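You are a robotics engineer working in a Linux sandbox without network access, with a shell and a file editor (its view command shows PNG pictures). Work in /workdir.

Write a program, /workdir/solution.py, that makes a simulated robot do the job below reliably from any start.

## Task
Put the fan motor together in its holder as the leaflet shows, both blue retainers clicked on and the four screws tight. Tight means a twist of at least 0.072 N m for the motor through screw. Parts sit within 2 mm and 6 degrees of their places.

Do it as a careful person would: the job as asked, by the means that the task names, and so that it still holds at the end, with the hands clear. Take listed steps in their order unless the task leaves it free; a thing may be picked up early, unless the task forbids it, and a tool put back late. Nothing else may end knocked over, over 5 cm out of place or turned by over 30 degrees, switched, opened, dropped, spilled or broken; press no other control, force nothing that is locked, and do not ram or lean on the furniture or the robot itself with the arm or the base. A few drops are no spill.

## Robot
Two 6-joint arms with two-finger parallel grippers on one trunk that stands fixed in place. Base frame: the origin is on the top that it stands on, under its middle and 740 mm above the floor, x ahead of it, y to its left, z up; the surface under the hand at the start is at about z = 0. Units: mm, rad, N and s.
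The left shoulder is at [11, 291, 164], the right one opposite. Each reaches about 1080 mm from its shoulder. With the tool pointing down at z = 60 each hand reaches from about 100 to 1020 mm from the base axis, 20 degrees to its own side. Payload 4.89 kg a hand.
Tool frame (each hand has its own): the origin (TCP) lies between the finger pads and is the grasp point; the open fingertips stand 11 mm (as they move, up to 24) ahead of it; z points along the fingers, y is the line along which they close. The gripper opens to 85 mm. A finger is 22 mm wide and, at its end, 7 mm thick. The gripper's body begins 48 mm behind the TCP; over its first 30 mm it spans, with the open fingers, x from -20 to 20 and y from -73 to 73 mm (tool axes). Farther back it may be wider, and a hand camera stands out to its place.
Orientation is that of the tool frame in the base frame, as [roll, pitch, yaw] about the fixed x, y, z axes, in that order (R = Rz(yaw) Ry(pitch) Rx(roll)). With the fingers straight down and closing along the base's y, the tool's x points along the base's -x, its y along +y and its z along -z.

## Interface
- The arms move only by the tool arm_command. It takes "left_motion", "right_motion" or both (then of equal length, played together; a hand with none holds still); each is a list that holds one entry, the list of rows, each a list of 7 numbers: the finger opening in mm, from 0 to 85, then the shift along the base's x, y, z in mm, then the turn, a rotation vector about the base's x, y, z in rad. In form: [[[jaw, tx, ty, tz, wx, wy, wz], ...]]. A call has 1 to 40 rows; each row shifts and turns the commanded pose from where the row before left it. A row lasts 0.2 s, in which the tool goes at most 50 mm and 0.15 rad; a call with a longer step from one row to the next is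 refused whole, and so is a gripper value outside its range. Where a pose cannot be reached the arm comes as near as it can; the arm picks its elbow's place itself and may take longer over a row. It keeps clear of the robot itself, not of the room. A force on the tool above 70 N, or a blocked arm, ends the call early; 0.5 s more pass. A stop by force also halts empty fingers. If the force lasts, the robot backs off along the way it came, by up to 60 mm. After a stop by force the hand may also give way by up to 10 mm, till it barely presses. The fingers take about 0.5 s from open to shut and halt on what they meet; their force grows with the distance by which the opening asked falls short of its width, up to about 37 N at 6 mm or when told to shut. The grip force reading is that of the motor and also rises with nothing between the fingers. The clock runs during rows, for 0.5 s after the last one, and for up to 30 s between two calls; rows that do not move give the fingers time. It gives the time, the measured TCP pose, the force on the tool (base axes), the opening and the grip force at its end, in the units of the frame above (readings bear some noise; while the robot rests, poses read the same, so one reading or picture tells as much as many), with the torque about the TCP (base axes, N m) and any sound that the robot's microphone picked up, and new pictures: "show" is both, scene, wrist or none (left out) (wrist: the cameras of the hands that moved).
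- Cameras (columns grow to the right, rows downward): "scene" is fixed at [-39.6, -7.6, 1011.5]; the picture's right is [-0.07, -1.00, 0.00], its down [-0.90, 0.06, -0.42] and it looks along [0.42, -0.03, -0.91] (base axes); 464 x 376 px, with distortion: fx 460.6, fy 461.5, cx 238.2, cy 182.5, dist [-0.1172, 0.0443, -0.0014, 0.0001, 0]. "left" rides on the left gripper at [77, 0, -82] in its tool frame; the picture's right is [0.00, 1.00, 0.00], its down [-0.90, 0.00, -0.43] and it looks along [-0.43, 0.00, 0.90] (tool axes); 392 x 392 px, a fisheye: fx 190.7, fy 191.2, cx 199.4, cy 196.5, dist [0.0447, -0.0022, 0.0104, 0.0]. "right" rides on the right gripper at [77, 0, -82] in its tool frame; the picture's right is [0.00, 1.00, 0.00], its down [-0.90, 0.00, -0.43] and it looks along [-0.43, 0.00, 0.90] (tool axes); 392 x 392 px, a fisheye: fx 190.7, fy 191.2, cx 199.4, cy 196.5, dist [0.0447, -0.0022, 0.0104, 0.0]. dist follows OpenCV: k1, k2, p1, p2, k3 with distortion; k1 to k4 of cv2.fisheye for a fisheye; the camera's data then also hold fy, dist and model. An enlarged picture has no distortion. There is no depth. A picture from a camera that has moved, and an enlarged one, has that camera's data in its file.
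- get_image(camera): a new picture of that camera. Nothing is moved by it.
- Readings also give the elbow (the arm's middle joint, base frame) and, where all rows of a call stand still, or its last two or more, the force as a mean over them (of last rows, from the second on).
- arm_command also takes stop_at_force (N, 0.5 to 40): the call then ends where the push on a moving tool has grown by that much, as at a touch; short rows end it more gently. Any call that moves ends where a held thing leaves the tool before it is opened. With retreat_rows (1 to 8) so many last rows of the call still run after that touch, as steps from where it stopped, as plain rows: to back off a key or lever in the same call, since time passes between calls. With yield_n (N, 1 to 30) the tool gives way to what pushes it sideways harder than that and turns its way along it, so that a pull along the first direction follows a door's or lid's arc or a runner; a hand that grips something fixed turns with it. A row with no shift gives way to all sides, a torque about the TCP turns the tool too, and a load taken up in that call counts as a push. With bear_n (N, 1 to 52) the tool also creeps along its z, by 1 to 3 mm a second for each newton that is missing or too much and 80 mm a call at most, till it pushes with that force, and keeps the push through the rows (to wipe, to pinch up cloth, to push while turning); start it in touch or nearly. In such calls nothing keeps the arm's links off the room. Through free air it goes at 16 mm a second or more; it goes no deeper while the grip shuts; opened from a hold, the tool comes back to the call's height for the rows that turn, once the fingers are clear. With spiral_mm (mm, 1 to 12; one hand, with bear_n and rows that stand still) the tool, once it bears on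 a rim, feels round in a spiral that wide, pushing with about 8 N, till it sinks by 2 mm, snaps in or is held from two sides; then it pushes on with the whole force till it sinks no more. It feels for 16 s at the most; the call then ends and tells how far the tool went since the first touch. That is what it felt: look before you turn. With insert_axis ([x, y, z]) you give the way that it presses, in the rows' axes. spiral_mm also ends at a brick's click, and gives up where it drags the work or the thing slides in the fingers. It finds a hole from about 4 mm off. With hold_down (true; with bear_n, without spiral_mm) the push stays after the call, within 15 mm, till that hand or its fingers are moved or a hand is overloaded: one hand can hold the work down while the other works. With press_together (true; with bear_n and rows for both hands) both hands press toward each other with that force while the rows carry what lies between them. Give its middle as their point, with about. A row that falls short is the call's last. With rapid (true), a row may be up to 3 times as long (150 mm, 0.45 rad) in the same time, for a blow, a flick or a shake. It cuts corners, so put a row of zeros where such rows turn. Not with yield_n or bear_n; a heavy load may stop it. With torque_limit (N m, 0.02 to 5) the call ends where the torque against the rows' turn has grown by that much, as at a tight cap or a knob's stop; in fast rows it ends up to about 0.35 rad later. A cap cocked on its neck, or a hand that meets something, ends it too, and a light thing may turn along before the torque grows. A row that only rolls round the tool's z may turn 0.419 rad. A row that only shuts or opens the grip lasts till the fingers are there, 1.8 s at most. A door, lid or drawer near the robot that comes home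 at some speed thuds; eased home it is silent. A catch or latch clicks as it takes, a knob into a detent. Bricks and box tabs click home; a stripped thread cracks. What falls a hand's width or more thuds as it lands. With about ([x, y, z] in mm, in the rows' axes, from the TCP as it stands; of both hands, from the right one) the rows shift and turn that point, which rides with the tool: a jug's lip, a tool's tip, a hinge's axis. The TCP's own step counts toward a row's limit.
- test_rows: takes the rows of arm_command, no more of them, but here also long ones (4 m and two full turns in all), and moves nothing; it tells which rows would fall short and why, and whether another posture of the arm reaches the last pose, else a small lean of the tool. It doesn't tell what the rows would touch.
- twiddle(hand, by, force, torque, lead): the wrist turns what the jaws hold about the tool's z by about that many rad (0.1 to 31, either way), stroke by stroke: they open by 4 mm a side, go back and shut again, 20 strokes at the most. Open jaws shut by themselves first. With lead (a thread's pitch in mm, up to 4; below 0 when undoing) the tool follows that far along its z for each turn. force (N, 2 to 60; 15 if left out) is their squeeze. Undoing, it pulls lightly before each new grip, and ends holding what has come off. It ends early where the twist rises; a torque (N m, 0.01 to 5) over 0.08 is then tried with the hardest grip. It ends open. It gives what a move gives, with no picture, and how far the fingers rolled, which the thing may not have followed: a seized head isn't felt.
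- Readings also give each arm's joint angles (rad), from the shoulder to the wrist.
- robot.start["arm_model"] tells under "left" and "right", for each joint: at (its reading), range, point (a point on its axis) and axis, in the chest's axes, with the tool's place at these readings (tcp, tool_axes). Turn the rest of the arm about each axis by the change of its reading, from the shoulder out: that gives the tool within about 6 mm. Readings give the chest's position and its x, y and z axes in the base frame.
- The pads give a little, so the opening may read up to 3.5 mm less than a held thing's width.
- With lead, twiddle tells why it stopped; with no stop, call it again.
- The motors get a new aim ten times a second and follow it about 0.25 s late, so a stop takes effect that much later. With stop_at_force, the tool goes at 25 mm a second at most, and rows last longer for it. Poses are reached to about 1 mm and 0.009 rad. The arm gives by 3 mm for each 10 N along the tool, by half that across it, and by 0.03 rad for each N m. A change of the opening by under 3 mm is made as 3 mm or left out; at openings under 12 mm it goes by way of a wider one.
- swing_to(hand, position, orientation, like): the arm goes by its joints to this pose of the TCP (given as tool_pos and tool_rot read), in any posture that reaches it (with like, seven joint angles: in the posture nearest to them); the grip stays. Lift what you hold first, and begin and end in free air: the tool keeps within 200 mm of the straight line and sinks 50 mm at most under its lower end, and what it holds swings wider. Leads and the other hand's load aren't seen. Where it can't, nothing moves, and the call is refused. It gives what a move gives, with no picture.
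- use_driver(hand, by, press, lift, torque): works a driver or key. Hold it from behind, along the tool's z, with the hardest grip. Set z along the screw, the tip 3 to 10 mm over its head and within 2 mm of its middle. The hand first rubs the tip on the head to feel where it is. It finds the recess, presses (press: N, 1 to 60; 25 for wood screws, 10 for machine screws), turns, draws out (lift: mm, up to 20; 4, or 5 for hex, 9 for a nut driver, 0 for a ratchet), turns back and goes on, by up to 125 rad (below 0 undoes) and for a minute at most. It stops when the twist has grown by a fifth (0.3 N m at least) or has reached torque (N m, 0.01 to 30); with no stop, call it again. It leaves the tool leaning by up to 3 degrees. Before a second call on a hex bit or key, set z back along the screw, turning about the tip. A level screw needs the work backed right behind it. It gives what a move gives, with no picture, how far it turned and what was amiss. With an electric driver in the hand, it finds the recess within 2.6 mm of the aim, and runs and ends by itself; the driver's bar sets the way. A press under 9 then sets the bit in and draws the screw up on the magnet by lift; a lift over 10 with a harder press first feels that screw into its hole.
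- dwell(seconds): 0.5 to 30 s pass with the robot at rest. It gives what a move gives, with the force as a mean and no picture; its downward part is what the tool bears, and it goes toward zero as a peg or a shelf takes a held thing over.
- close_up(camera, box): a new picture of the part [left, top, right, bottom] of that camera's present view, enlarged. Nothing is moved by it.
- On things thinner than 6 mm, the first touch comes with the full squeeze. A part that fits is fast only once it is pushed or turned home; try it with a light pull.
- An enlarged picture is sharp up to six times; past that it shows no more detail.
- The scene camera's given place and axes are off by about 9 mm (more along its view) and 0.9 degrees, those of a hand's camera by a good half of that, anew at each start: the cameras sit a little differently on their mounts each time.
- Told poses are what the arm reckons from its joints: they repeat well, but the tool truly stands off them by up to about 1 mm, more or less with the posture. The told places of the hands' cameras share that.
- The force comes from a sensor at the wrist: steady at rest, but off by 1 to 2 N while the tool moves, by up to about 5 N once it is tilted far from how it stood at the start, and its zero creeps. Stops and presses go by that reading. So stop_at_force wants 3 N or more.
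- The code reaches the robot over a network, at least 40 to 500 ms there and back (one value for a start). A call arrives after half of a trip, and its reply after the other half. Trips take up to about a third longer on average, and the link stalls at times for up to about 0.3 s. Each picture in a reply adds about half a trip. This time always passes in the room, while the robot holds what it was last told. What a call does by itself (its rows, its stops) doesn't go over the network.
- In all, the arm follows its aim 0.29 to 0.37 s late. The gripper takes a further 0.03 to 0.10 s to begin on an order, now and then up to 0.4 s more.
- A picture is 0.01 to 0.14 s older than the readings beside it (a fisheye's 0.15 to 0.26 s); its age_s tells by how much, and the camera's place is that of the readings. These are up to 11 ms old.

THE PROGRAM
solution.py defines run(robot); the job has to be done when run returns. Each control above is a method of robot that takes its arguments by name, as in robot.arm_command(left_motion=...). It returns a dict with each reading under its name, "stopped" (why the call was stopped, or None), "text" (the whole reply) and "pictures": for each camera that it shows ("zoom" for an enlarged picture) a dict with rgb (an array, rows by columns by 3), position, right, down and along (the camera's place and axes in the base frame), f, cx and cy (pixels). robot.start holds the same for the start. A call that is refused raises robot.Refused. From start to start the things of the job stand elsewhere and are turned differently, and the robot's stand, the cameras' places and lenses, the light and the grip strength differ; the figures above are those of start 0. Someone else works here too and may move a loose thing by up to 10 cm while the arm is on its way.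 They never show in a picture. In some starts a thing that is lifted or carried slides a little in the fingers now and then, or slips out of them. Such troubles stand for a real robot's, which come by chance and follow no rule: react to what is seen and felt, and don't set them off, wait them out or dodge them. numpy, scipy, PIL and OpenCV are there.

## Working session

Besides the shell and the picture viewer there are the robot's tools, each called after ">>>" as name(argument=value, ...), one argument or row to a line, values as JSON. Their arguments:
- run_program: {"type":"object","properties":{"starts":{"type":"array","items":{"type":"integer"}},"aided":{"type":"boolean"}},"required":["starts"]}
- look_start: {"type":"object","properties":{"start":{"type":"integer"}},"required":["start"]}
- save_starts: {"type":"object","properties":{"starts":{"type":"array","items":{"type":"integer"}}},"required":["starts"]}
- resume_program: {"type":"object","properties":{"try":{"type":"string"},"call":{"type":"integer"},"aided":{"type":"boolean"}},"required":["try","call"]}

Start 0 reads:
clock: 0.0
left_tool_pos: [553.2, 90.1, 310.9]
left_tool_rot: [-3.14, 0.0, -3.14]
left_ft_force: [0.0, 0.0, 0.0]
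left_wrist_torque: [0.0, 0.0, 0.0]
left_gripper_width: 85.1
left_grip_force: 0.0
left_joint angles: [0.361, 0.206, 0.0, 1.433, 1.639, 1.569, 0.361]
left_elbow: [139.0, 383.1, 580.1]
right_tool_pos: [534.9, -337.5, 326.0]
right_tool_rot: [-3.142, 0.0, -3.141]
right_ft_force: [0.0, 0.0, 0.0]
right_wrist_torque: [0.0, 0.0, 0.0]
right_gripper_width: 85.1
right_grip_force: 0.0
right_joint angles: [-0.11, -0.068, 0.0, 1.689, 1.621, 1.571, -0.11]
right_elbow: [33.3, -409.9, 588.1]
chest position: [-0.0, -0.1, 164.2]
chest axes: [[1.0, 0.0004, 0.0], [-0.0004, 1.0, 0.0], [0.0, 0.0, 1.0]]
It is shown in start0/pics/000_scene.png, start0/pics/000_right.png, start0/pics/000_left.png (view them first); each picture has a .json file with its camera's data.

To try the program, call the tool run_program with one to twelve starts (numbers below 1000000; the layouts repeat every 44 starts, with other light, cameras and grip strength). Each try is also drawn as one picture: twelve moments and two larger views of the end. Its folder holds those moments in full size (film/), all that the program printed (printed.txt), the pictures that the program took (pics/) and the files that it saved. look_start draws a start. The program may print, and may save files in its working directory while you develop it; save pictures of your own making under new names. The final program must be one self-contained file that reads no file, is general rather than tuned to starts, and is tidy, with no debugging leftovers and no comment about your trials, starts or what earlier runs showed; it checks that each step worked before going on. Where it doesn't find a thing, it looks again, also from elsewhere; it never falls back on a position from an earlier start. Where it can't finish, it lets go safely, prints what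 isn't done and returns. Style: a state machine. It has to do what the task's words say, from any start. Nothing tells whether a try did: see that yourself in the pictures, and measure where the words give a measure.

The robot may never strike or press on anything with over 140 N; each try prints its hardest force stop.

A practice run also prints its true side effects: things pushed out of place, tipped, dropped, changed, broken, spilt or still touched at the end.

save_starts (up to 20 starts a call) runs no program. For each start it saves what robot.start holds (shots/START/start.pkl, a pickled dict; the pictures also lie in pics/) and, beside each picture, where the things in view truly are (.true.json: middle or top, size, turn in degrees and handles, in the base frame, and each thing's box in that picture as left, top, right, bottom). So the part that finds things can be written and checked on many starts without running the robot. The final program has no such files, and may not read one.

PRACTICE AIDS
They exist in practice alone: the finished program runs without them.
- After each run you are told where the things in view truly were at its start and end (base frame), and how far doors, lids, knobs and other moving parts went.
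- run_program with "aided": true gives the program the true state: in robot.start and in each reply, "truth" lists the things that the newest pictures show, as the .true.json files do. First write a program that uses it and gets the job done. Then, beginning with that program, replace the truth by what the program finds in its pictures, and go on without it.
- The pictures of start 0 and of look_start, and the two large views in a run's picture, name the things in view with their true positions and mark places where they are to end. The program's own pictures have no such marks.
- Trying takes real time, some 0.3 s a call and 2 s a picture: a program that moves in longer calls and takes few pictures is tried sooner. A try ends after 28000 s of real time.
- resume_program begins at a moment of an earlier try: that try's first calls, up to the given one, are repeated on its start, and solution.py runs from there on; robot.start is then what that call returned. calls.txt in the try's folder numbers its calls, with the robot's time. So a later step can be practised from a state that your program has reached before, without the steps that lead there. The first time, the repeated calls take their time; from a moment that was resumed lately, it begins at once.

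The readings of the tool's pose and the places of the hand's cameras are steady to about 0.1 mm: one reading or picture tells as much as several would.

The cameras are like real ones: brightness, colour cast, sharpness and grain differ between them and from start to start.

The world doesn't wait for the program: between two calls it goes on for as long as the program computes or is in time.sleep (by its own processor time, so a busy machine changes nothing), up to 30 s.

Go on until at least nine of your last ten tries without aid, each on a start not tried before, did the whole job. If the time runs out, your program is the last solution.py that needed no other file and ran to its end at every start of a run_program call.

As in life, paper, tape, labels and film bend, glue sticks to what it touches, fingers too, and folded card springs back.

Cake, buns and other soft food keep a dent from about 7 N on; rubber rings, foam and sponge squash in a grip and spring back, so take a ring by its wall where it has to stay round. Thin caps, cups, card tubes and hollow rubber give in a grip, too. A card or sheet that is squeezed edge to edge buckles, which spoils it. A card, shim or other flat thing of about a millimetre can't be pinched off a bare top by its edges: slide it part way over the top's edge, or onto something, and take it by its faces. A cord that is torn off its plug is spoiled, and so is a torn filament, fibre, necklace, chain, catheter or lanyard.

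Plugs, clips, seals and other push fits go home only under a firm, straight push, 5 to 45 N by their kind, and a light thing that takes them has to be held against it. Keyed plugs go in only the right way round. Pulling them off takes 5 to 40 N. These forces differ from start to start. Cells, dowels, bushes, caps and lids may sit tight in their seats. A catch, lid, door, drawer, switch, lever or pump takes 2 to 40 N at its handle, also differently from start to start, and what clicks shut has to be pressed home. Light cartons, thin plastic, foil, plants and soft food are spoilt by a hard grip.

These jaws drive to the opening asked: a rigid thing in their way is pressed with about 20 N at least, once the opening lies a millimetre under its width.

```bash
cd /workdir; ls -laR . | head -50; cat start0/pics/*.json; nproc; free -g; python3 -c "import cv2, numpy, scipy; print(cv2.__version__, numpy.__version__, scipy.__version__)"
```

```text
.:
total 16
drwxr-xr-x  4 agent agent 4096 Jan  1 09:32 .
drwxr-xr-x 22 root  root  4096 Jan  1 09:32 ..
drwxr-xr-x  2 agent agent 4096 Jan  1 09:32 pics
drwxr-xr-x  3 agent agent 4096 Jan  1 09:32 start0

./pics:
total 8
drwxr-xr-x 2 agent agent 4096 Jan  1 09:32 .
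drwxr-xr-x 4 agent agent 4096 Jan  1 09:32 ..

./start0:
total 12
drwxr-xr-x 3 agent agent 4096 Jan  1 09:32 .
drwxr-xr-x 4 agent agent 4096 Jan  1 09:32 ..
drwxr-xr-x 2 agent agent 4096 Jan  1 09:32 pics

./start0/pics:
total 768
drwxr-xr-x 2 agent agent   4096 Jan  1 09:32 .
drwxr-xr-x 3 agent agent   4096 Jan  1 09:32 ..
-rw-r--r-- 1 agent agent    264 Jan  1  1970 000_left.json
-rw-r--r-- 1 agent agent 262168 Jan  1  1970 000_left.png
-rw-r--r-- 1 agent agent    268 Jan  1  1970 000_right.json
-rw-r--r-- 1 agent agent 250372 Jan  1  1970 000_right.png
-rw-r--r-- 1 agent agent    275 Jan  1  1970 000_scene.json
-rw-r--r-- 1 agent agent 243007 Jan  1  1970 000_scene.png
{"position": [477.0, 89.0, 392.3], "right": [-0.0014, 1.0, -0.0018], "down": [0.9027, 0.002, 0.4302], "along": [0.4302, -0.0011, -0.9027], "f": 190.7, "cx": 199.4, "cy": 196.5, "fy": 191.2, "dist": [0.0447, -0.0022, 0.0104, 0.0], "model": "fisheye", "age_s": 0.16}{"position": [458.0, -337.4, 407.7], "right": [-0.0005, 1.0, -0.0011], "down": [0.9024, 0.0009, 0.4309], "along": [0.4309, -0.0008, -0.9024], "f": 190.7, "cx": 199.4, "cy": 196.5, "fy": 191.2, "dist": [0.0447, -0.0022, 0.0104, 0.0], "model": "fisheye", "age_s": 0.237}{"position": [-39.6, -7.6, 1011.5], "right": [-0.0657, -0.9978, 0.0], "down": [-0.9038, 0.0595, -0.4238], "along": [0.4229, -0.0278, -0.9058], "f": 460.6, "cx": 238.2, "cy": 182.5, "fy": 461.5, "dist": [-0.1172, 0.0443, -0.0014, 0.0001, 0], "model": "radial", "age_s": 0.064}2
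               total        used        free      shared  buff/cache   available
Mem:               3           0           3           0           0           3
Swap:              0           0           0
4.12.0 2.3.5 1.16.1
```

View /workdir/start0/pics/000_scene.png

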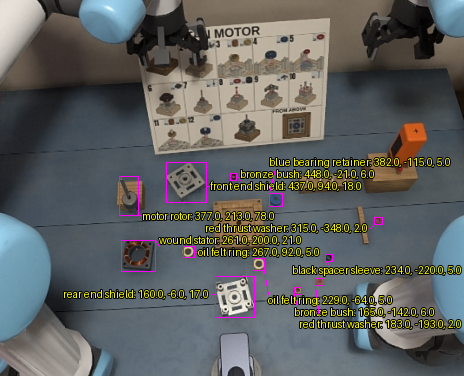

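View /workdir/start0/pics/000_right.png

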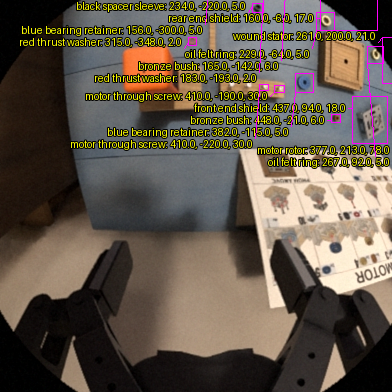

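View /workdir/start0/pics/000_left.png

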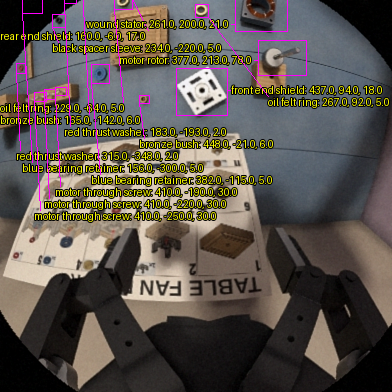

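>>> save_starts(
  starts=[0,1,2,3,4,5,6,7,8,9,10,11,12,13,14,15,16,17,18,19],
)

```text
shots/0: start.pkl, pics/000_scene.true.json, pics/000_right.true.json, pics/000_left.true.json
shots/1: start.pkl, pics/000_scene.true.json, pics/000_right.true.json, pics/000_left.true.json
shots/2: start.pkl, pics/000_scene.true.json, pics/000_right.true.json, pics/000_left.true.json
shots/3: start.pkl, pics/000_scene.true.json, pics/000_right.true.json, pics/000_left.true.json
shots/4: start.pkl, pics/000_scene.true.json, pics/000_right.true.json, pics/000_left.true.json
shots/5: start.pkl, pics/000_scene.true.json, pics/000_right.true.json, pics/000_left.true.json
shots/6: start.pkl, pics/000_scene.true.json, pics/000_right.true.json, pics/000_left.true.json
shots/7: start.pkl, pics/000_scene.true.json, pics/000_right.true.json, pics/000_left.true.json
shots/8: start.pkl, pics/000_scene.true.json, pics/000_right.true.json, pics/000_left.true.json
shots/9: start.pkl, pics/000_scene.true.json, pics/000_right.true.json, pics/000_left.true.json
shots/10: start.pkl, pics/000_scene.true.json, pics/000_right.true.json, pics/000_left.true.json
shots/11: start.pkl, pics/000_scene.true.json, pics/000_right.true.json, pics/000_left.true.json
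shots/12: start.pkl, pics/000_scene.true.json, pics/000_right.true.json, pics/000_left.true.json
shots/13: start.pkl, pics/000_scene.true.json, pics/000_right.true.json, pics/000_left.true.json
shots/14: start.pkl, pics/000_scene.true.json, pics/000_right.true.json, pics/000_left.true.json
shots/15: start.pkl, pics/000_scene.true.json, pics/000_right.true.json, pics/000_left.true.json
shots/16: start.pkl, pics/000_scene.true.json, pics/000_right.true.json, pics/000_left.true.json
shots/17: start.pkl, pics/000_scene.true.json, pics/000_right.true.json, pics/000_left.true.json
shots/18: start.pkl, pics/000_scene.true.json, pics/000_right.true.json, pics/000_left.true.json
shots/19: start.pkl, pics/000_scene.true.json, pics/000_right.true.json, pics/000_left.true.json
```

```bash
cd /workdir; ls shots/0 shots/0/pics; cat shots/0/pics/*scene.true.json; python3 -c "
import pickle
d=pickle.load(open('shots/0/start.pkl','rb'))
for k,v in d.items():
    if k=='pictures':
        for c,p in v.items(): print(c,{a:(b if a!='rgb' else b.shape) for a,b in p.items()})
    else: print(k,':',v)
"
```

```text
shots/0:
pics
start.pkl

shots/0/pics:
000_left.json
000_left.png
000_left.true.json
000_right.json
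000_right.png
000_right.true.json
000_scene.json
000_scene.png
000_scene.true.json
{"time_s": 0.0, "things": [{"name": "rear end shield", "centre": [160.0, -6.0, 17.0], "size": [68.0, 68.0, 34.0], "yaw": 100.0, "tilt": 0, "foot_top_z": [0.0, 34.0], "box": [215, 276, 254, 317]}, {"name": "wound stator", "centre": [261.0, 200.0, 21.0], "size": [62.0, 62.0, 42.0], "yaw": 173.0, "tilt": 0, "foot_top_z": [0.0, 42.0], "box": [121, 240, 155, 271]}, {"name": "front end shield", "centre": [437.0, 94.0, 18.0], "size": [68.0, 68.0, 35.0], "yaw": 31.0, "tilt": 0, "foot_top_z": [0.0, 35.0], "box": [166, 162, 206, 202]}, {"name": "motor rotor", "centre": [377.0, 213.0, 78.0], "size": [35.0, 35.0, 156.0], "yaw": 143.0, "tilt": 7, "foot_top_z": [-3.0, 158.0], "box": [119, 176, 138, 215]}, {"name": "black spacer sleeve", "centre": [234.0, -220.0, 5.0], "size": [13.0, 14.0, 10.0], "yaw": 45.0, "tilt": 0, "foot_top_z": [0.0, 10.0], "box": [325, 254, 332, 261]}, {"name": "oil felt ring", "centre": [229.0, -64.0, 5.0], "size": [23.0, 23.0, 10.0], "yaw": -110.0, "tilt": 0, "foot_top_z": [0.0, 10.0], "box": [253, 258, 264, 270]}, {"name": "bronze bush", "centre": [165.0, -142.0, 6.0], "size": [14.0, 14.0, 12.0], "yaw": -128.0, "tilt": 0, "foot_top_z": [0.0, 12.0], "box": [294, 287, 301, 294]}, {"name": "red thrust washer", "centre": [183.0, -193.0, 2.0], "size": [15.0, 16.0, 4.0], "yaw": -98.0, "tilt": 0, "foot_top_z": [0.0, 4.0], "box": [315, 278, 323, 285]}, {"name": "oil felt ring", "centre": [267.0, 92.0, 5.0], "size": [23.0, 23.0, 10.0], "yaw": 158.0, "tilt": 0, "foot_top_z": [0.0, 10.0], "box": [183, 246, 194, 257]}, {"name": "bronze bush", "centre": [448.0, -21.0, 6.0], "size": [14.0, 14.0, 12.0], "yaw": 33.0, "tilt": 0, "foot_top_z": [0.0, 12.0], "box": [230, 173, 236, 180]}, {"name":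 "red thrust washer", "centre": [315.0, -348.0, 2.0], "size": [15.0, 16.0, 4.0], "yaw": -104.0, "tilt": 0, "foot_top_z": [0.0, 4.0], "box": [374, 217, 382, 224]}, {"name": "blue bearing retainer", "centre": [156.0, -300.0, 5.0], "size": [29.0, 29.0, 11.0], "yaw": 89.0, "tilt": 0, "foot_top_z": [0.0, 11.0]}, {"name": "blue bearing retainer", "centre": [382.0, -115.0, 5.0], "size": [29.0, 29.0, 11.0], "yaw": -115.0, "tilt": 0, "foot_top_z": [0.0, 11.0], "box": [269, 193, 282, 206]}, {"name": "motor through screw", "centre": [410.0, -190.0, 30.0], "size": [9.0, 9.0, 52.0], "yaw": -90.0, "tilt": 0, "foot_top_z": [4.0, 56.0]}, {"name": "motor through screw", "centre": [410.0, -220.0, 30.0], "size": [9.0, 9.0, 52.0], "yaw": -90.0, "tilt": 0, "foot_top_z": [4.0, 56.0]}, {"name": "motor through screw", "centre": [410.0, -250.0, 30.0], "size": [9.0, 9.0, 52.0], "yaw": -90.0, "tilt": 0, "foot_top_z": [4.0, 56.0]}]}stopped : None
text : clock: 0.0
left_tool_pos: [553.2, 90.1, 310.9]
left_tool_rot: [-3.14, 0.0, -3.14]
left_ft_force: [0.0, 0.0, 0.0]
left_wrist_torque: [0.0, 0.0, 0.0]
left_gripper_width: 85.1
left_grip_force: 0.0
left_joint angles: [0.361, 0.206, 0.0, 1.433, 1.639, 1.569, 0.361]
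left_elbow: [139.0, 383.1, 580.1]
right_tool_pos: [534.9, -337.5, 326.0]
right_tool_rot: [-3.142, 0.0, -3.141]
right_ft_force: [0.0, 0.0, 0.0]
right_wrist_torque: [0.0, 0.0, 0.0]
right_gripper_width: 85.1
right_grip_force: 0.0
right_joint angles: [-0.11, -0.068, 0.0, 1.689, 1.621, 1.571, -0.11]
right_elbow: [33.3, -409.9, 588.1]
chest position: [-0.0, -0.1, 164.2]
chest axes: [[1.0, 0.0004, 0.0], [-0.0004, 1.0, 0.0], [0.0, 0.0, 1.0]]
clock : 0.0
left_tool_pos : [553.2, 90.1, 310.9]
left_tool_rot : [-3.14, 0.0, -3.14]
left_ft_force : [0.0, 0.0, 0.0]
left_wrist_torque : [0.0, 0.0, 0.0]
left_gripper_width : 85.1
left_grip_force : 0.0
left_joint angles : [0.361, 0.206, 0.0, 1.433, 1.639, 1.569, 0.361]
left_elbow : [139.0, 383.1, 580.1]
right_tool_pos : [534.9, -337.5, 326.0]
right_tool_rot : [-3.142, 0.0, -3.141]
right_ft_force : [0.0, 0.0, 0.0]
right_wrist_torque : [0.0, 0.0, 0.0]
right_gripper_width : 85.1
right_grip_force : 0.0
right_joint angles : [-0.11, -0.068, 0.0, 1.689, 1.621, 1.571, -0.11]
right_elbow : [33.3, -409.9, 588.1]
chest position : [-0.0, -0.1, 164.2]
chest axes : [[1.0, 0.0004, 0.0], [-0.0004, 1.0, 0.0], [0.0, 0.0, 1.0]]
scene {'position': array([ -39.6,   -7.6, 1011.5]), 'right': array([-0.0657, -0.9978,  0.    ]), 'down': array([-0.9038,  0.0595, -0.4238]), 'along': array([ 0.4229, -0.0278, -0.9058]), 'f': 460.6, 'cx': 238.2, 'cy': 182.5, 'fy': 461.5, 'dist': array([-1.172e-01,  4.430e-02, -1.400e-03,  1.000e-04,  0.000e+00]), 'model': 'radial', 'age_s': 0.064, 'rgb': (376, 464, 3)}
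right {'position': array([ 458. , -337.4,  407.7]), 'right': array([-5.0e-04,  1.0e+00, -1.1e-03]), 'down': array([9.024e-01, 9.000e-04, 4.309e-01]), 'along': array([ 4.309e-01, -8.000e-04, -9.024e-01]), 'f': 190.7, 'cx': 199.4, 'cy': 196.5, 'fy': 191.2, 'dist': array([ 0.0447, -0.0022,  0.0104,  0.    ]), 'model': 'fisheye', 'age_s': 0.237, 'rgb': (392, 392, 3)}
left {'position': array([477. ,  89. , 392.3]), 'right': array([-0.0014,  1.    , -0.0018]), 'down': array([0.9027, 0.002 , 0.4302]), 'along': array([ 0.4302, -0.0011, -0.9027]), 'f': 190.7, 'cx': 199.4, 'cy': 196.5, 'fy': 191.2, 'dist': array([ 0.0447, -0.0022,  0.0104,  0.    ]), 'model': 'fisheye', 'age_s': 0.16, 'rgb': (392, 392, 3)}
arm_model : {'left': {'at': [0.36146, 0.20665, 0.0, 1.43309, 1.63974, 1.5694, 0.36216], 'range': [[-2.96706, 2.96706], [-1.65806, 1.95477], [0.0, 0.0], [0.03491, 2.86234], [-1.15192, 4.76475], [-2.96706, 2.96706], [-3.05433, 3.05433]], 'point': [[60.0, 420.0, 0.0], [11.2, 290.9, 0.0], [11.2, 290.9, 0.0], [139.1, 382.6, 416.0], [504.9, 244.3, 389.0], [459.9, 125.5, 389.0], [553.4, 90.0, 289.0]], 'axis': [[0.0, 0.0, -1.0], [0.3536, 0.9354, 0.0], [0.0, 0.0, 0.0], [0.3536, 0.9354, 0.0], [-0.3536, -0.9354, 0.0], [0.9354, -0.3536, 0.0], [0.0005, 0.0013, 1.0]], 'slides': [False, False, False, False, False, False, False], 'tcp': [553.4, 89.8, 147.0], 'tool_axes': [[-1.0, -0.0006, 0.0005], [-0.0006, 1.0, -0.0013], [-0.0005, -0.0013, -1.0]]}, 'right': {'at': [-0.10996, -0.0672, 0.0, 1.6893, 1.62211, 1.57115, -0.10996], 'range': [[-2.96706, 2.96706], [-1.65806, 1.95477], [0.0, 0.0], [0.03491, 2.86234], [-1.15192, 4.76475], [-2.96706, 2.96706], [-3.05433, 3.05433]], 'point': [[60.0, -420.0, 0.0], [75.1, -282.8, 0.0], [75.1, -282.8, 0.0], [32.4, -409.9, 424.1], [421.5, -452.9, 404.0], [435.4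, -326.6, 404.0], [534.8, -337.6, 304.0]], 'axis': [[0.0, 0.0, 1.0], [0.1098, 0.994, 0.0], [0.0, 0.0, 0.0], [0.1098, 0.994, 0.0], [-0.1098, -0.994, 0.0], [-0.994, 0.1098, -0.0001], [0.0, -0.0003, -1.0]], 'slides': [False, False, False, False, False, False, False], 'tcp': [534.9, -337.7, 162.0], 'tool_axes': [[-1.0, 0.0001, 0.0], [0.0001, 1.0, -0.0003], [0.0, -0.0003, -1.0]]}}
```

```bash
cd /workdir; cat > solution.py <<'EOF'
import numpy as np
from PIL import Image
def save(r,name):
    Image.fromarray(r['pictures']['zoom']['rgb']).save(name+'.png')
    p=r['pictures']['zoom']
    print(name,{a:(b if a!='rgb' else b.shape) for a,b in p.items()})
def run(robot):
    print([m for m in dir(robot) if not m.startswith('_')])
    z=[[85,0,0,0,0,0,0]]
    r=robot.arm_command(left_motion=[[[85,0,40,0,0,0,0]]*8],right_motion=[[[85,0,-20,0,0,0,0]]*8],show='both')
    print(r['text'])
    print(r.get('truth'))
    save(robot.close_up(camera='scene',box=[135,10,335,160]),'z_leaf')
    for i in range(3):
        for j in range(3):
            save(robot.close_up(camera='scene',box=[138+i*62,25+j*38,138+i*62+72,25+j*38+54]),'z_leaf%d%d'%(j,i))
    save(robot.close_up(camera='scene',box=[100,150,270,330]),'z_l')
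    save(robot.close_up(camera='scene',box=[260,110,440,330]),'z_r')
EOF
```

```text
(no output)
```

>>> run_program(
  starts=[0],
  aided=true,
)

```text
start 0: the program ran to its end; ended at 14 s after 13 calls; force stops 0; side effects: none; picture: runs/002_start0/film.png
truly, at the start (base frame, mm): rear end shield middle [160.0, -6.0, 17.0], turned 100.0 degrees; wound stator middle [261.0, 200.0, 21.0], turned 173.0 degrees; front end shield middle [437.0, 94.0, 18.0], turned 31.0 degrees; motor rotor middle [377.0, 213.0, 78.0], turned 143.0 degrees; black spacer sleeve middle [234.0, -220.0, 5.0], turned 45.0 degrees; oil felt ring middle [229.0, -64.0, 5.0], turned -110.0 degrees; bronze bush middle [165.0, -142.0, 6.0], turned -128.0 degrees; red thrust washer middle [183.0, -193.0, 2.0], turned -98.0 degrees; oil felt ring middle [267.0, 92.0, 5.0], turned 158.0 degrees; bronze bush middle [448.0, -21.0, 6.0], turned 33.0 degrees; red thrust washer middle [315.0, -348.0, 2.0], turned -104.0 degrees; blue bearing retainer middle [156.0, -300.0, 5.0], turned 89.0 degrees; blue bearing retainer middle [382.0, -115.0, 5.0], turned -115.0 degrees; motor through screw middle [410.0, -190.0, 30.0], turned -90.0 degrees; motor through screw middle [410.0, -220.0, 30.0], turned -90.0 degrees; motor through screw middle [410.0, -250.0, 30.0], turned -90.0 degrees
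truly, at the end (base frame, mm): rear end shield middle [160.0, -6.0, 17.0], turned 100.0 degrees; wound stator middle [261.0, 200.0, 21.0], turned 173.0 degrees; front end shield middle [437.0, 94.0, 18.0], turned 31.0 degrees; motor rotor middle [377.0, 213.0, 78.0], turned 143.0 degrees; black spacer sleeve middle [234.0, -220.0, 5.0], turned 45.0 degrees; oil felt ring middle [229.0, -64.0, 5.0], turned -110.0 degrees; bronze bush middle [165.0, -142.0, 6.0], turned -128.0 degrees; red thrust washer middle [183.0, -193.0, 2.0], turned -98.0 degrees; oil felt ring middle [267.0, 92.0, 5.0], turned 158.0 degrees; bronze bush middle [448.0, -21.0, 6.0], turned 33.0 degrees; red thrust washer middle [315.0, -348.0, 2.0], turned -104.0 degrees; blue bearing retainer middle [156.0, -300.0, 5.0], turned 89.0 degrees; blue bearing retainer middle [382.0, -115.0, 5.0], turned -115.0 degrees; motor through screw middle [410.0, -190.0, 30.0], turned -90.0 degrees; motor through screw middle [410.0, -220.0, 30.0], turned -90.0 degrees; motor through screw middle [410.0, -250.0, 30.0], turned -90.0 degrees
: array([ 0.4229, -0.0278, -0.9058]), 'f': 2922.4, 'cx': 643.5, 'cy': 780.6, 'age_s': 0.074, 'rgb': (380, 464, 3)}
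z_leaf20 {'position': array([ -39.6,   -7.6, 1011.5]), 'right': array([-0.0657, -0.9978,  0.    ]), 'down': array([-0.9038,  0.0595, -0.4238]), 'along': array([ 0.4229, -0.0278, -0.9058]), 'f': 2932.9, 'cx': 643.6, 'cy': 538.6, 'age_s': 0.054, 'rgb': (380, 464, 3)}
z_leaf01 {'position': array([ -39.6,   -7.6, 1011.5]), 'right': array([-0.0657, -0.9978,  0.    ]), 'down': array([-0.9038,  0.0595, -0.4238]), 'along': array([ 0.4229, -0.0278, -0.9058]), 'f': 2929.3, 'cx': 246.1, 'cy': 1026.3, 'age_s': 0.061, 'rgb': (380, 464, 3)}
z_leaf11 {'position': array([ -39.6,   -7.6, 1011.5]), 'right': array([-0.0657, -0.9978,  0.    ]), 'down': array([-0.9038,  0.0595, -0.4238]), 'along': array([ 0.4229, -0.0278, -0.9058]), 'f': 2943.4, 'cx': 246.2, 'cy': 783.3, 'age_s': 0.091, 'rgb': (380, 464, 3)}
z_leaf21 {'position': array([ -39.6,   -7.6, 1011.5]), 'right': array([-0.0657, -0.9978,  0.    ]), 'down': array([-0.9038,  0.0595, -0.4238]), 'along': array([ 0.4229, -0.0278, -0.9058]), 'f': 2957.7, 'cx': 246.2, 'cy': 540.1, 'age_s': 0.109, 'rgb': (380, 464, 3)}
z_leaf02 {'position': array([ -39.6,   -7.6, 1011.5]), 'right': array([-0.0657, -0.9978,  0.    ]), 'down': array([-0.9038,  0.0595, -0.4238]), 'along': array([ 0.4229, -0.0278, -0.9058]), 'f': 2905.0, 'cx': -151.1, 'cy': 1021.3, 'age_s': 0.075, 'rgb': (380, 464, 3)}
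z_leaf12 {'position': array([ -39.6,   -7.6, 1011.5]), 'right': array([-0.0657, -0.9978,  0.    ]), 'down': array([-0.9038,  0.0595, -0.4238]), 'along': array([ 0.4229, -0.0278, -0.9058]), 'f': 2922.4, 'cx': -151.5, 'cy': 780.6, 'age_s': 0.102, 'rgb': (380, 464, 3)}
z_leaf22 {'position': array([ -39.6,   -7.6, 1011.5]), 'right': array([-0.0657, -0.9978,  0.    ]), 'down': array([-0.9038,  0.0595, -0.4238]), 'along': array([ 0.4229, -0.0278, -0.9058]), 'f': 2940.0, 'cx': -152.3, 'cy': 539.1, 'age_s': 0.089, 'rgb': (380, 464, 3)}
z_l {'position': array([ -39.6,   -7.6, 1011.5]), 'right': array([-0.0657, -0.9978,  0.    ]), 'down': array([-0.9038,  0.0595, -0.4238]), 'along': array([ 0.4229, -0.0278, -0.9058]), 'f': 954.0, 'cx': 345.0, 'cy': 67.7, 'age_s': 0.106, 'rgb': (380, 464, 3)}
z_r {'position': array([ -39.6,   -7.6, 1011.5]), 'right': array([-0.0657, -0.9978,  0.    ]), 'down': array([-0.9038,  0.0595, -0.4238]), 'along': array([ 0.4229, -0.0278, -0.9058]), 'f': 773.0, 'cx': 41.6, 'cy': 124.1, 'age_s': 0.086, 'rgb': (380, 464, 3)}
```

```bash
cd /workdir; ls -R runs | head -70; head -c 3500 runs/002_start0/printed.txt; cat runs/002_start0/calls.txt
```

```text
runs:
002_start0

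runs/002_start0:
calls.txt
film
film.png
pics
printed.txt
solution.py
z_l.png
z_leaf.png
z_leaf00.png
z_leaf01.png
z_leaf02.png
z_leaf10.png
z_leaf11.png
z_leaf12.png
z_leaf20.png
z_leaf21.png
z_leaf22.png
z_r.png

runs/002_start0/film:
00_0s.png
01_0s.png
02_3s.png
03_3s.png
04_3s.png
05_8s.png
06_8s.png
07_13s.png
08_13s.png
09_13s.png
10_14s.png
11_14s.png

runs/002_start0/pics:
000_left.json
000_left.png
000_right.json
000_right.png
000_scene.json
000_scene.png
001_left.json
001_left.png
001_right.json
001_right.png
001_scene.json
001_scene.png
002_zoom.json
002_zoom.png
003_zoom.json
003_zoom.png
004_zoom.json
004_zoom.png
005_zoom.json
005_zoom.png
006_zoom.json
006_zoom.png
007_zoom.json
007_zoom.png
009_zoom.json
009_zoom.png
010_zoom.json
010_zoom.png
011_zoom.json
011_zoom.png
012_zoom.json
012_zoom.png
['Refused', 'start']
clock: 2.5
left_tool_pos: [553.1, 410.2, 310.8]
left_tool_rot: [-3.136, 0.0, -3.141]
left_ft_force: [0.4, -0.2, -0.6]
left_wrist_torque: [0.03, 0.05, 0.0]
left_gripper_width: 85.1
left_grip_force: 0.1
left_joint angles: [-0.258, -0.038, 0.0, 1.7, 1.662, 1.566, -0.257]
left_elbow: [46.0, 409.0, 588.9]
right_tool_pos: [534.9, -497.9, 325.9]
right_tool_rot: [3.14, 0.0, -3.141]
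right_ft_force: [0.3, 0.1, 0.4]
right_wrist_torque: [-0.03, 0.07, 0.02]
right_gripper_width: 85.1
right_grip_force: 0.1
right_joint angles: [-0.445, -0.068, 0.0, 1.691, 1.621, 1.569, -0.447]
right_elbow: [36.8, -401.1, 588.1]
left joints allow a turn about the tool's z of: [2.793, -3.316]
right joints allow a turn about the tool's z of: [3.491, -2.618]
chest position: [-0.0, -0.1, 164.2]
chest axes: [[1.0, 0.0, 0.0], [0.0, 1.0, 0.0], [0.0, 0.0, 1.0]]
[{'name': 'rear end shield', 'centre': [160.0, -6.0, 17.0], 'size': [68.0, 68.0, 34.0], 'yaw': 100.0, 'tilt': 0, 'foot_top_z': [0.0, 34.0]}, {'name': 'wound stator', 'centre': [261.0, 200.0, 21.0], 'size': [62.0, 62.0, 42.0], 'yaw': 173.0, 'tilt': 0, 'foot_top_z': [0.0, 42.0]}, {'name': 'front end shield', 'centre': [437.0, 94.0, 18.0], 'size': [68.0, 68.0, 35.0], 'yaw': 31.0, 'tilt': 0, 'foot_top_z': [0.0, 35.0]}, {'name': 'motor rotor', 'centre': [377.0, 213.0, 78.0], 'size': [35.0, 35.0, 156.0], 'yaw': 143.0, 'tilt': 7, 'foot_top_z': [-3.0, 158.0]}, {'name': 'black spacer sleeve', 'centre': [234.0, -220.0, 5.0], 'size': [13.0, 14.0, 10.0], 'yaw': 45.0, 'tilt': 0, 'foot_top_z': [0.0, 10.0]}, {'name': 'oil felt ring', 'centre': [229.0, -64.0, 5.0], 'size': [23.0, 23.0, 10.0], 'yaw': -110.0, 'tilt': 0, 'foot_top_z': [0.0, 10.0]}, {'name': 'bronze bush', 'centre': [165.0, -142.0, 6.0], 'size': [14.0, 14.0, 12.0], 'yaw': -128.0, 'tilt': 0, 'foot_top_z': [0.0, 12.0]}, {'name': 'red thrust washer', 'centre': [183.0, -193.0, 2.0], 'size': [15.0, 16.0, 4.0], 'yaw': -98.0, 'tilt': 0, 'foot_top_z': [0.0, 4.0]}, {'name': 'oil felt ring', 'centre': [267.0, 92.0, 5.0], 'size': [23.0, 23.0, 10.0], 'yaw': 158.0, 'tilt': 0, 'foot_top_z': [0.0, 10.0]}, {'name': 'bronze bush', 'centre': [448.0, -21.0, 6.0], 'size': [14.0, 14.0, 12.0], 'yaw':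 33.0, 'tilt': 0, 'foot_top_z': [0.0, 12.0]}, {'name': 'red thrust washer', 'centre': [315.0, -348.0, 2.0], 'size': [15.0, 16.0, 4.0], 'yaw': -104.0, 'tilt': 0, 'foot_top_z': [0.0, 4.0]}, {'name': 'blue bearing retainer', 'centre': [156.0, -300.0, 5.0], 'size': [29.0, 29.0, 11.0], 'yaw': 89.0, 'tilt': 0, 'foot_top_z': [0.0, 11.0]}, {'name': 'blue bearing retainer', 'centre': [382.0, -115.0, 5.0], 'size': [29.0, 29.0, 11.0], 'yaw': -115.0, 'tilt': 0, 'foot_top_z': [0.0, 11.0]}, {'name': 'motor through screw', 'centre': [410.0, -190.0, 30.0], 'size': [9.0, 9.0, 52.0], 'yaw': -90.0, 'tilt': 0, 'foot_top_z': [4.0, 56.0]}, {'name': 'motor through screw', 'centre': [410.0, -220.0, 30.0], 'size': [9.0, 9.0, 52.0], 'yaw': -90.0, 'tilt': 0, 'foot_top_z': [4.0, 56.0]}, {'name': 'electric cross screwdriver', 'centre': [419.0, -385.0, 159.0], 'size': [42.0, 42.0, 134.0], 'yaw': -90.0, 'tilt': 0, 'foot_top_z': [92.0, 226.0]}]
z_leaf {'position': array([ -39.6,   -7.6, 1011.5]), 'right': array([-0.0657, -0.9978,  0.    ]), 'down': array([-0.9038,  0.0595, -0.4238]), 'along': array([ 0.4229, -0.0278, -0.9058]), 'f': 1047.1, 'cx': 239.5, 'cy': 415.2, 'age_s': 0.087, 'rgb': (380, 464, 3)}
z_leaf00 {'position': array([ -39.6,   -7.6, 1011.5]), 'right': array([-0.0657, -0.9978,  0.    ]), 'down': a1 2.5 s arm_command
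2 3.8 s close_up
3 4.6 s close_up
4 5.4 s close_up
5 6.3 s close_up
6 7.1 s close_up
7 8.0 s close_up
8 8.8 s close_up
9 9.8 s close_up
10 10.6 s close_up
11 11.4 s close_up
12 12.2 s close_up
13 13.1 s close_up
```

View /workdir/runs/002_start0/film.png

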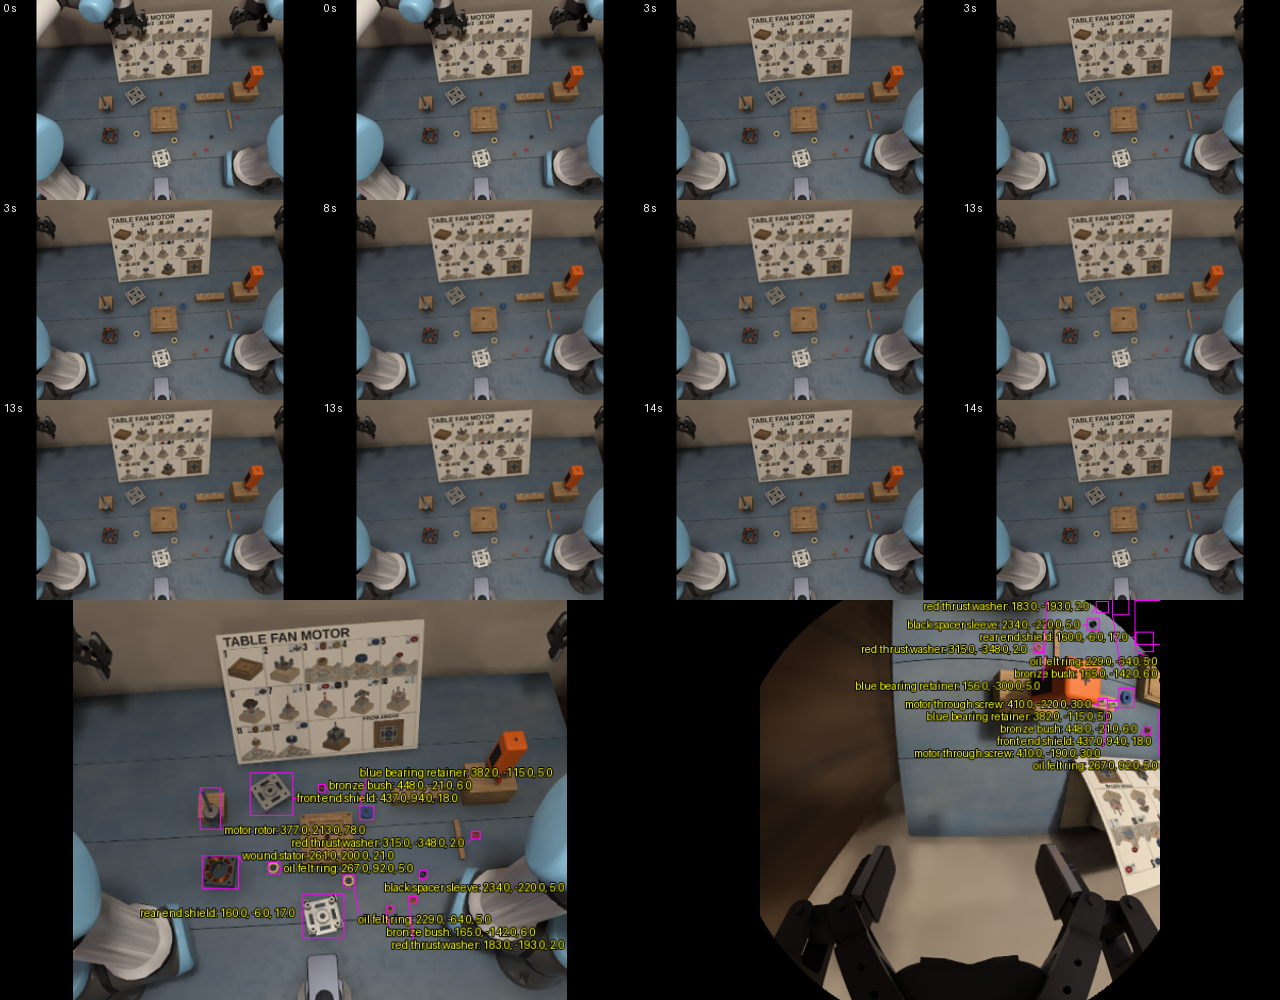

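```bash
cd /workdir; cat > tile.py <<'EOF'
import sys
from PIL import Image
def tile(files,out,cols=3,scale=1.0):
    ims=[Image.open(f).convert('RGB') for f in files]
    w=max(i.width for i in ims);h=max(i.height for i in ims)
    rows=(len(ims)+cols-1)//cols
    o=Image.new('RGB',(w*cols,h*rows))
    for k,i in enumerate(ims): o.paste(i,((k%cols)*w,(k//cols)*h))
    if scale!=1: o=o.resize((int(o.width*scale),int(o.height*scale)),Image.LANCZOS)
    o.save(out)
if __name__=='__main__':
    tile(sys.argv[4:],sys.argv[1],int(sys.argv[2]),float(sys.argv[3]))
EOF
python3 tile.py t.png 3 1.3 runs/002_start0/z_leaf[012][012].png; python3 tile.py t2.png 2 1.6 runs/002_start0/z_[lr].png
```

```text
(no output)
```

View /workdir/t.png

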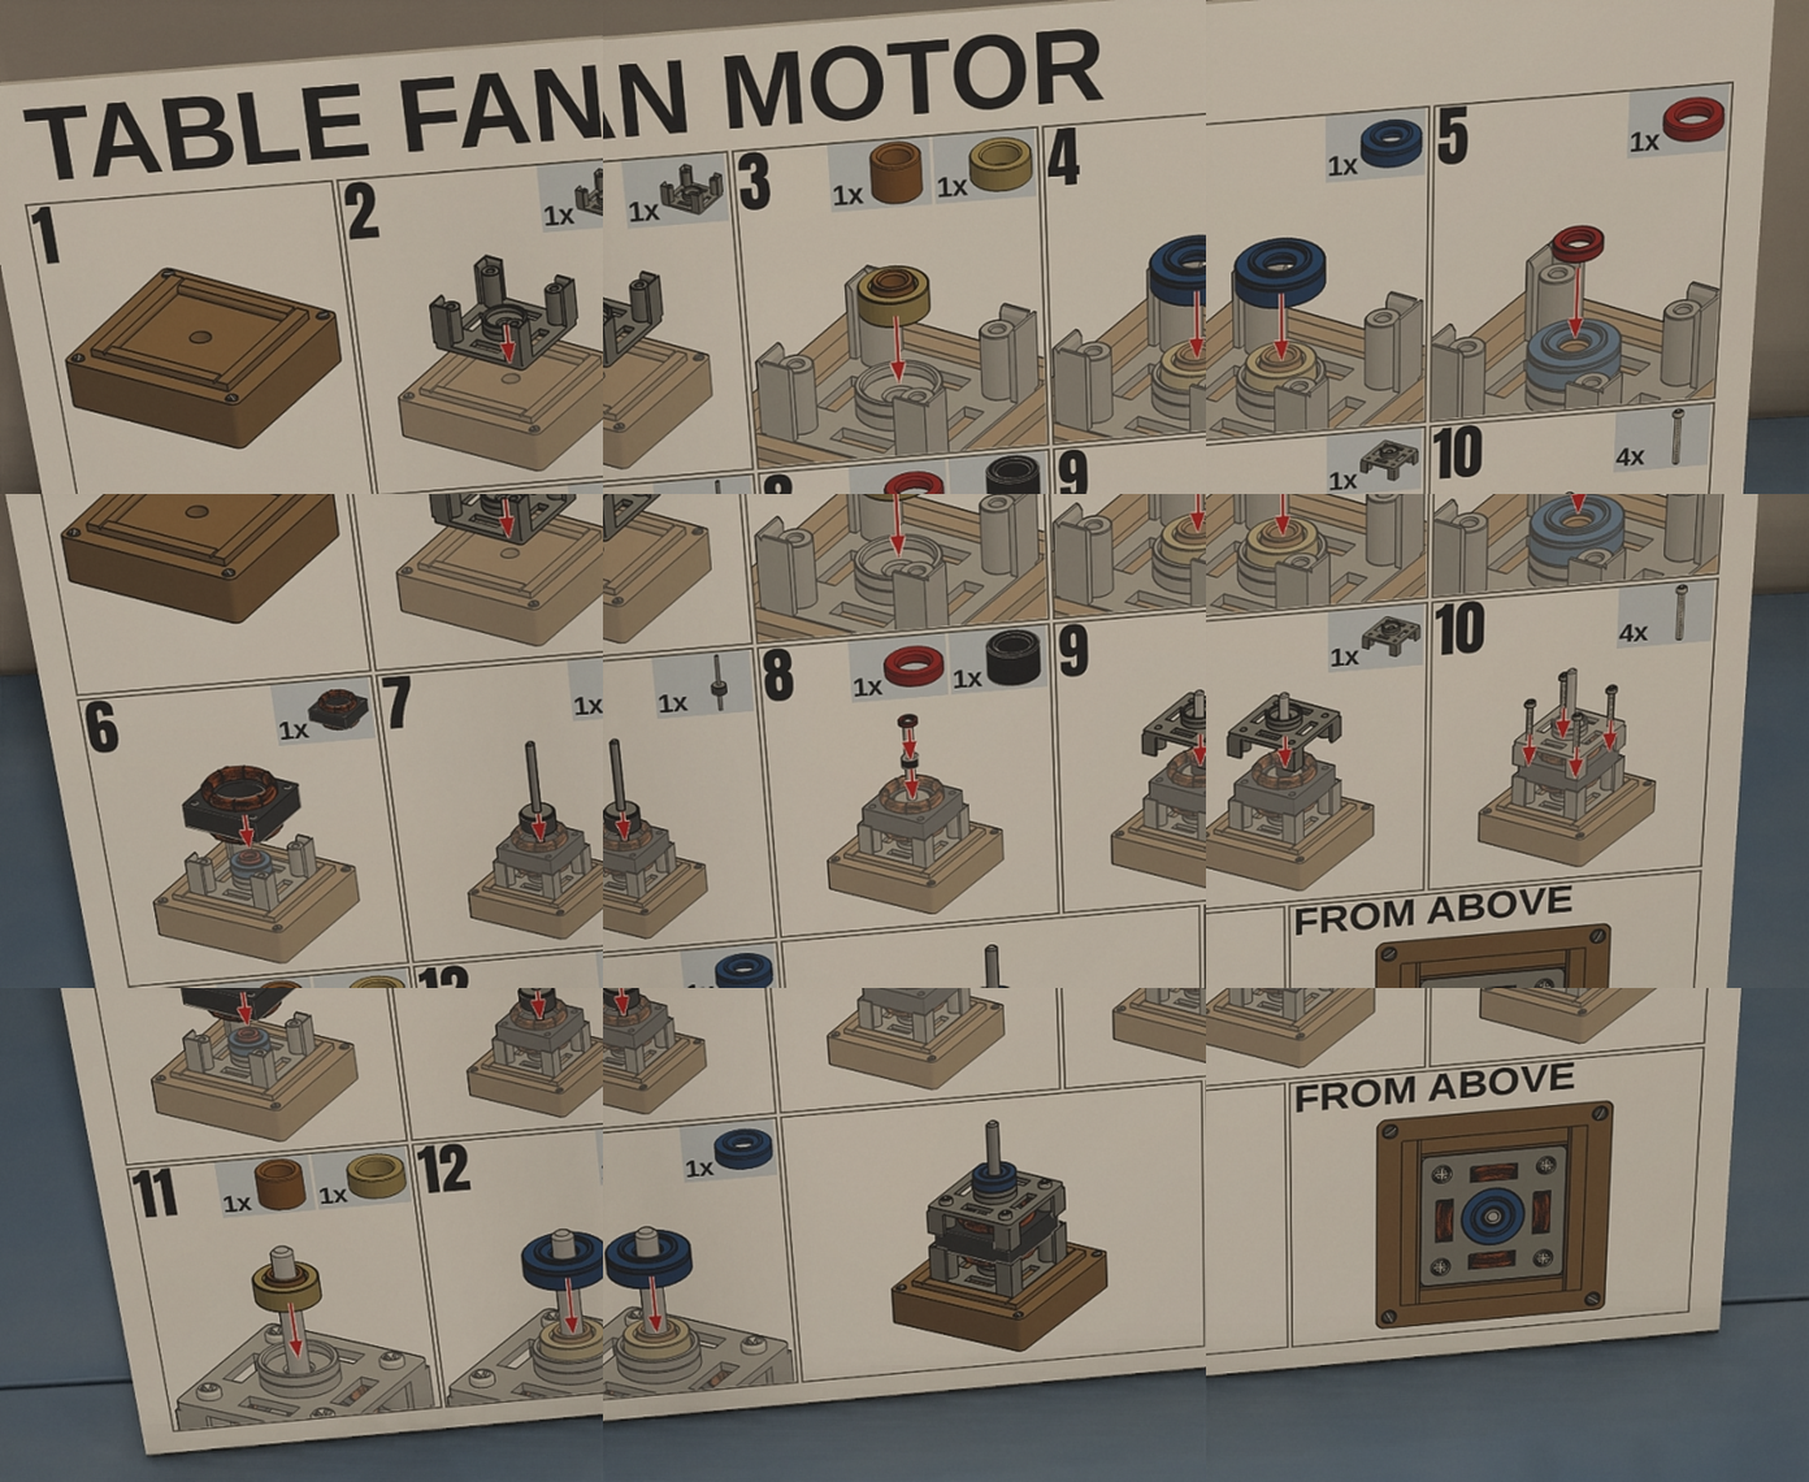

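View /workdir/t2.png

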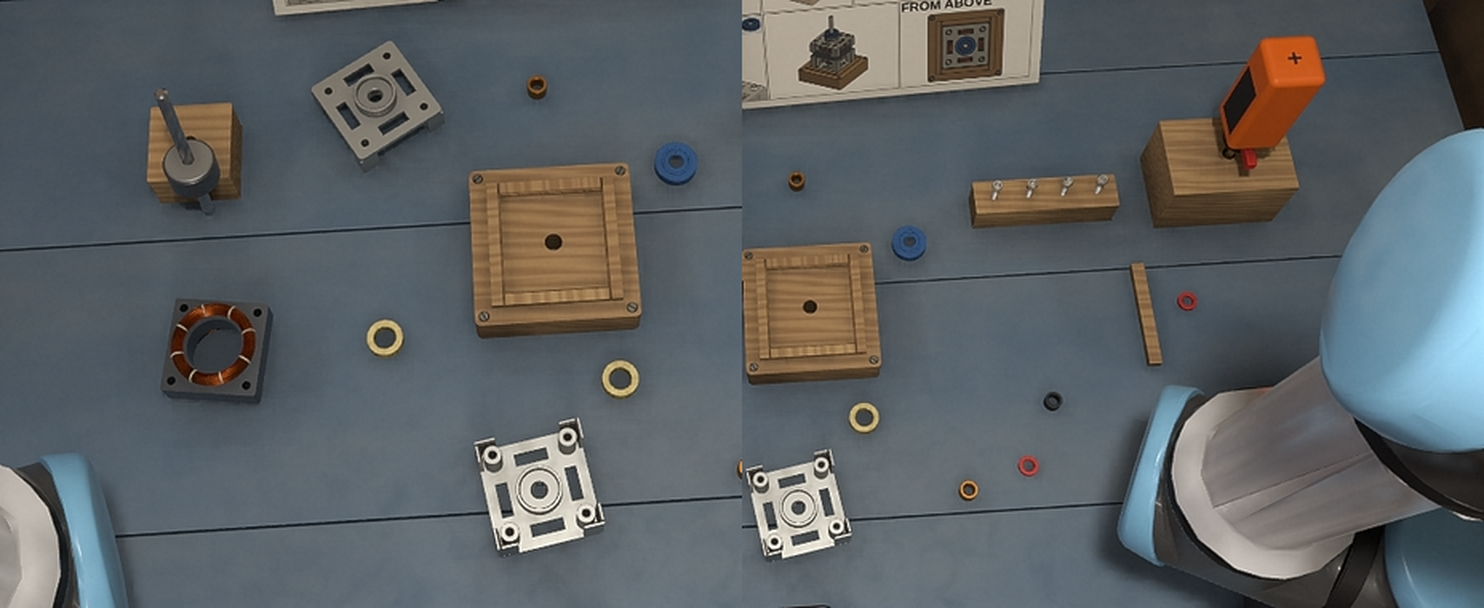

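>>> save_starts(
  starts=[44,45,46,47,88,89],
)

```text
shots/44: start.pkl, pics/000_scene.true.json, pics/000_right.true.json, pics/000_left.true.json
shots/45: start.pkl, pics/000_scene.true.json, pics/000_right.true.json, pics/000_left.true.json
shots/46: start.pkl, pics/000_scene.true.json, pics/000_right.true.json, pics/000_left.true.json
shots/47: start.pkl, pics/000_scene.true.json, pics/000_right.true.json, pics/000_left.true.json
shots/88: start.pkl, pics/000_scene.true.json, pics/000_right.true.json, pics/000_left.true.json
shots/89: start.pkl, pics/000_scene.true.json, pics/000_right.true.json, pics/000_left.true.json
```

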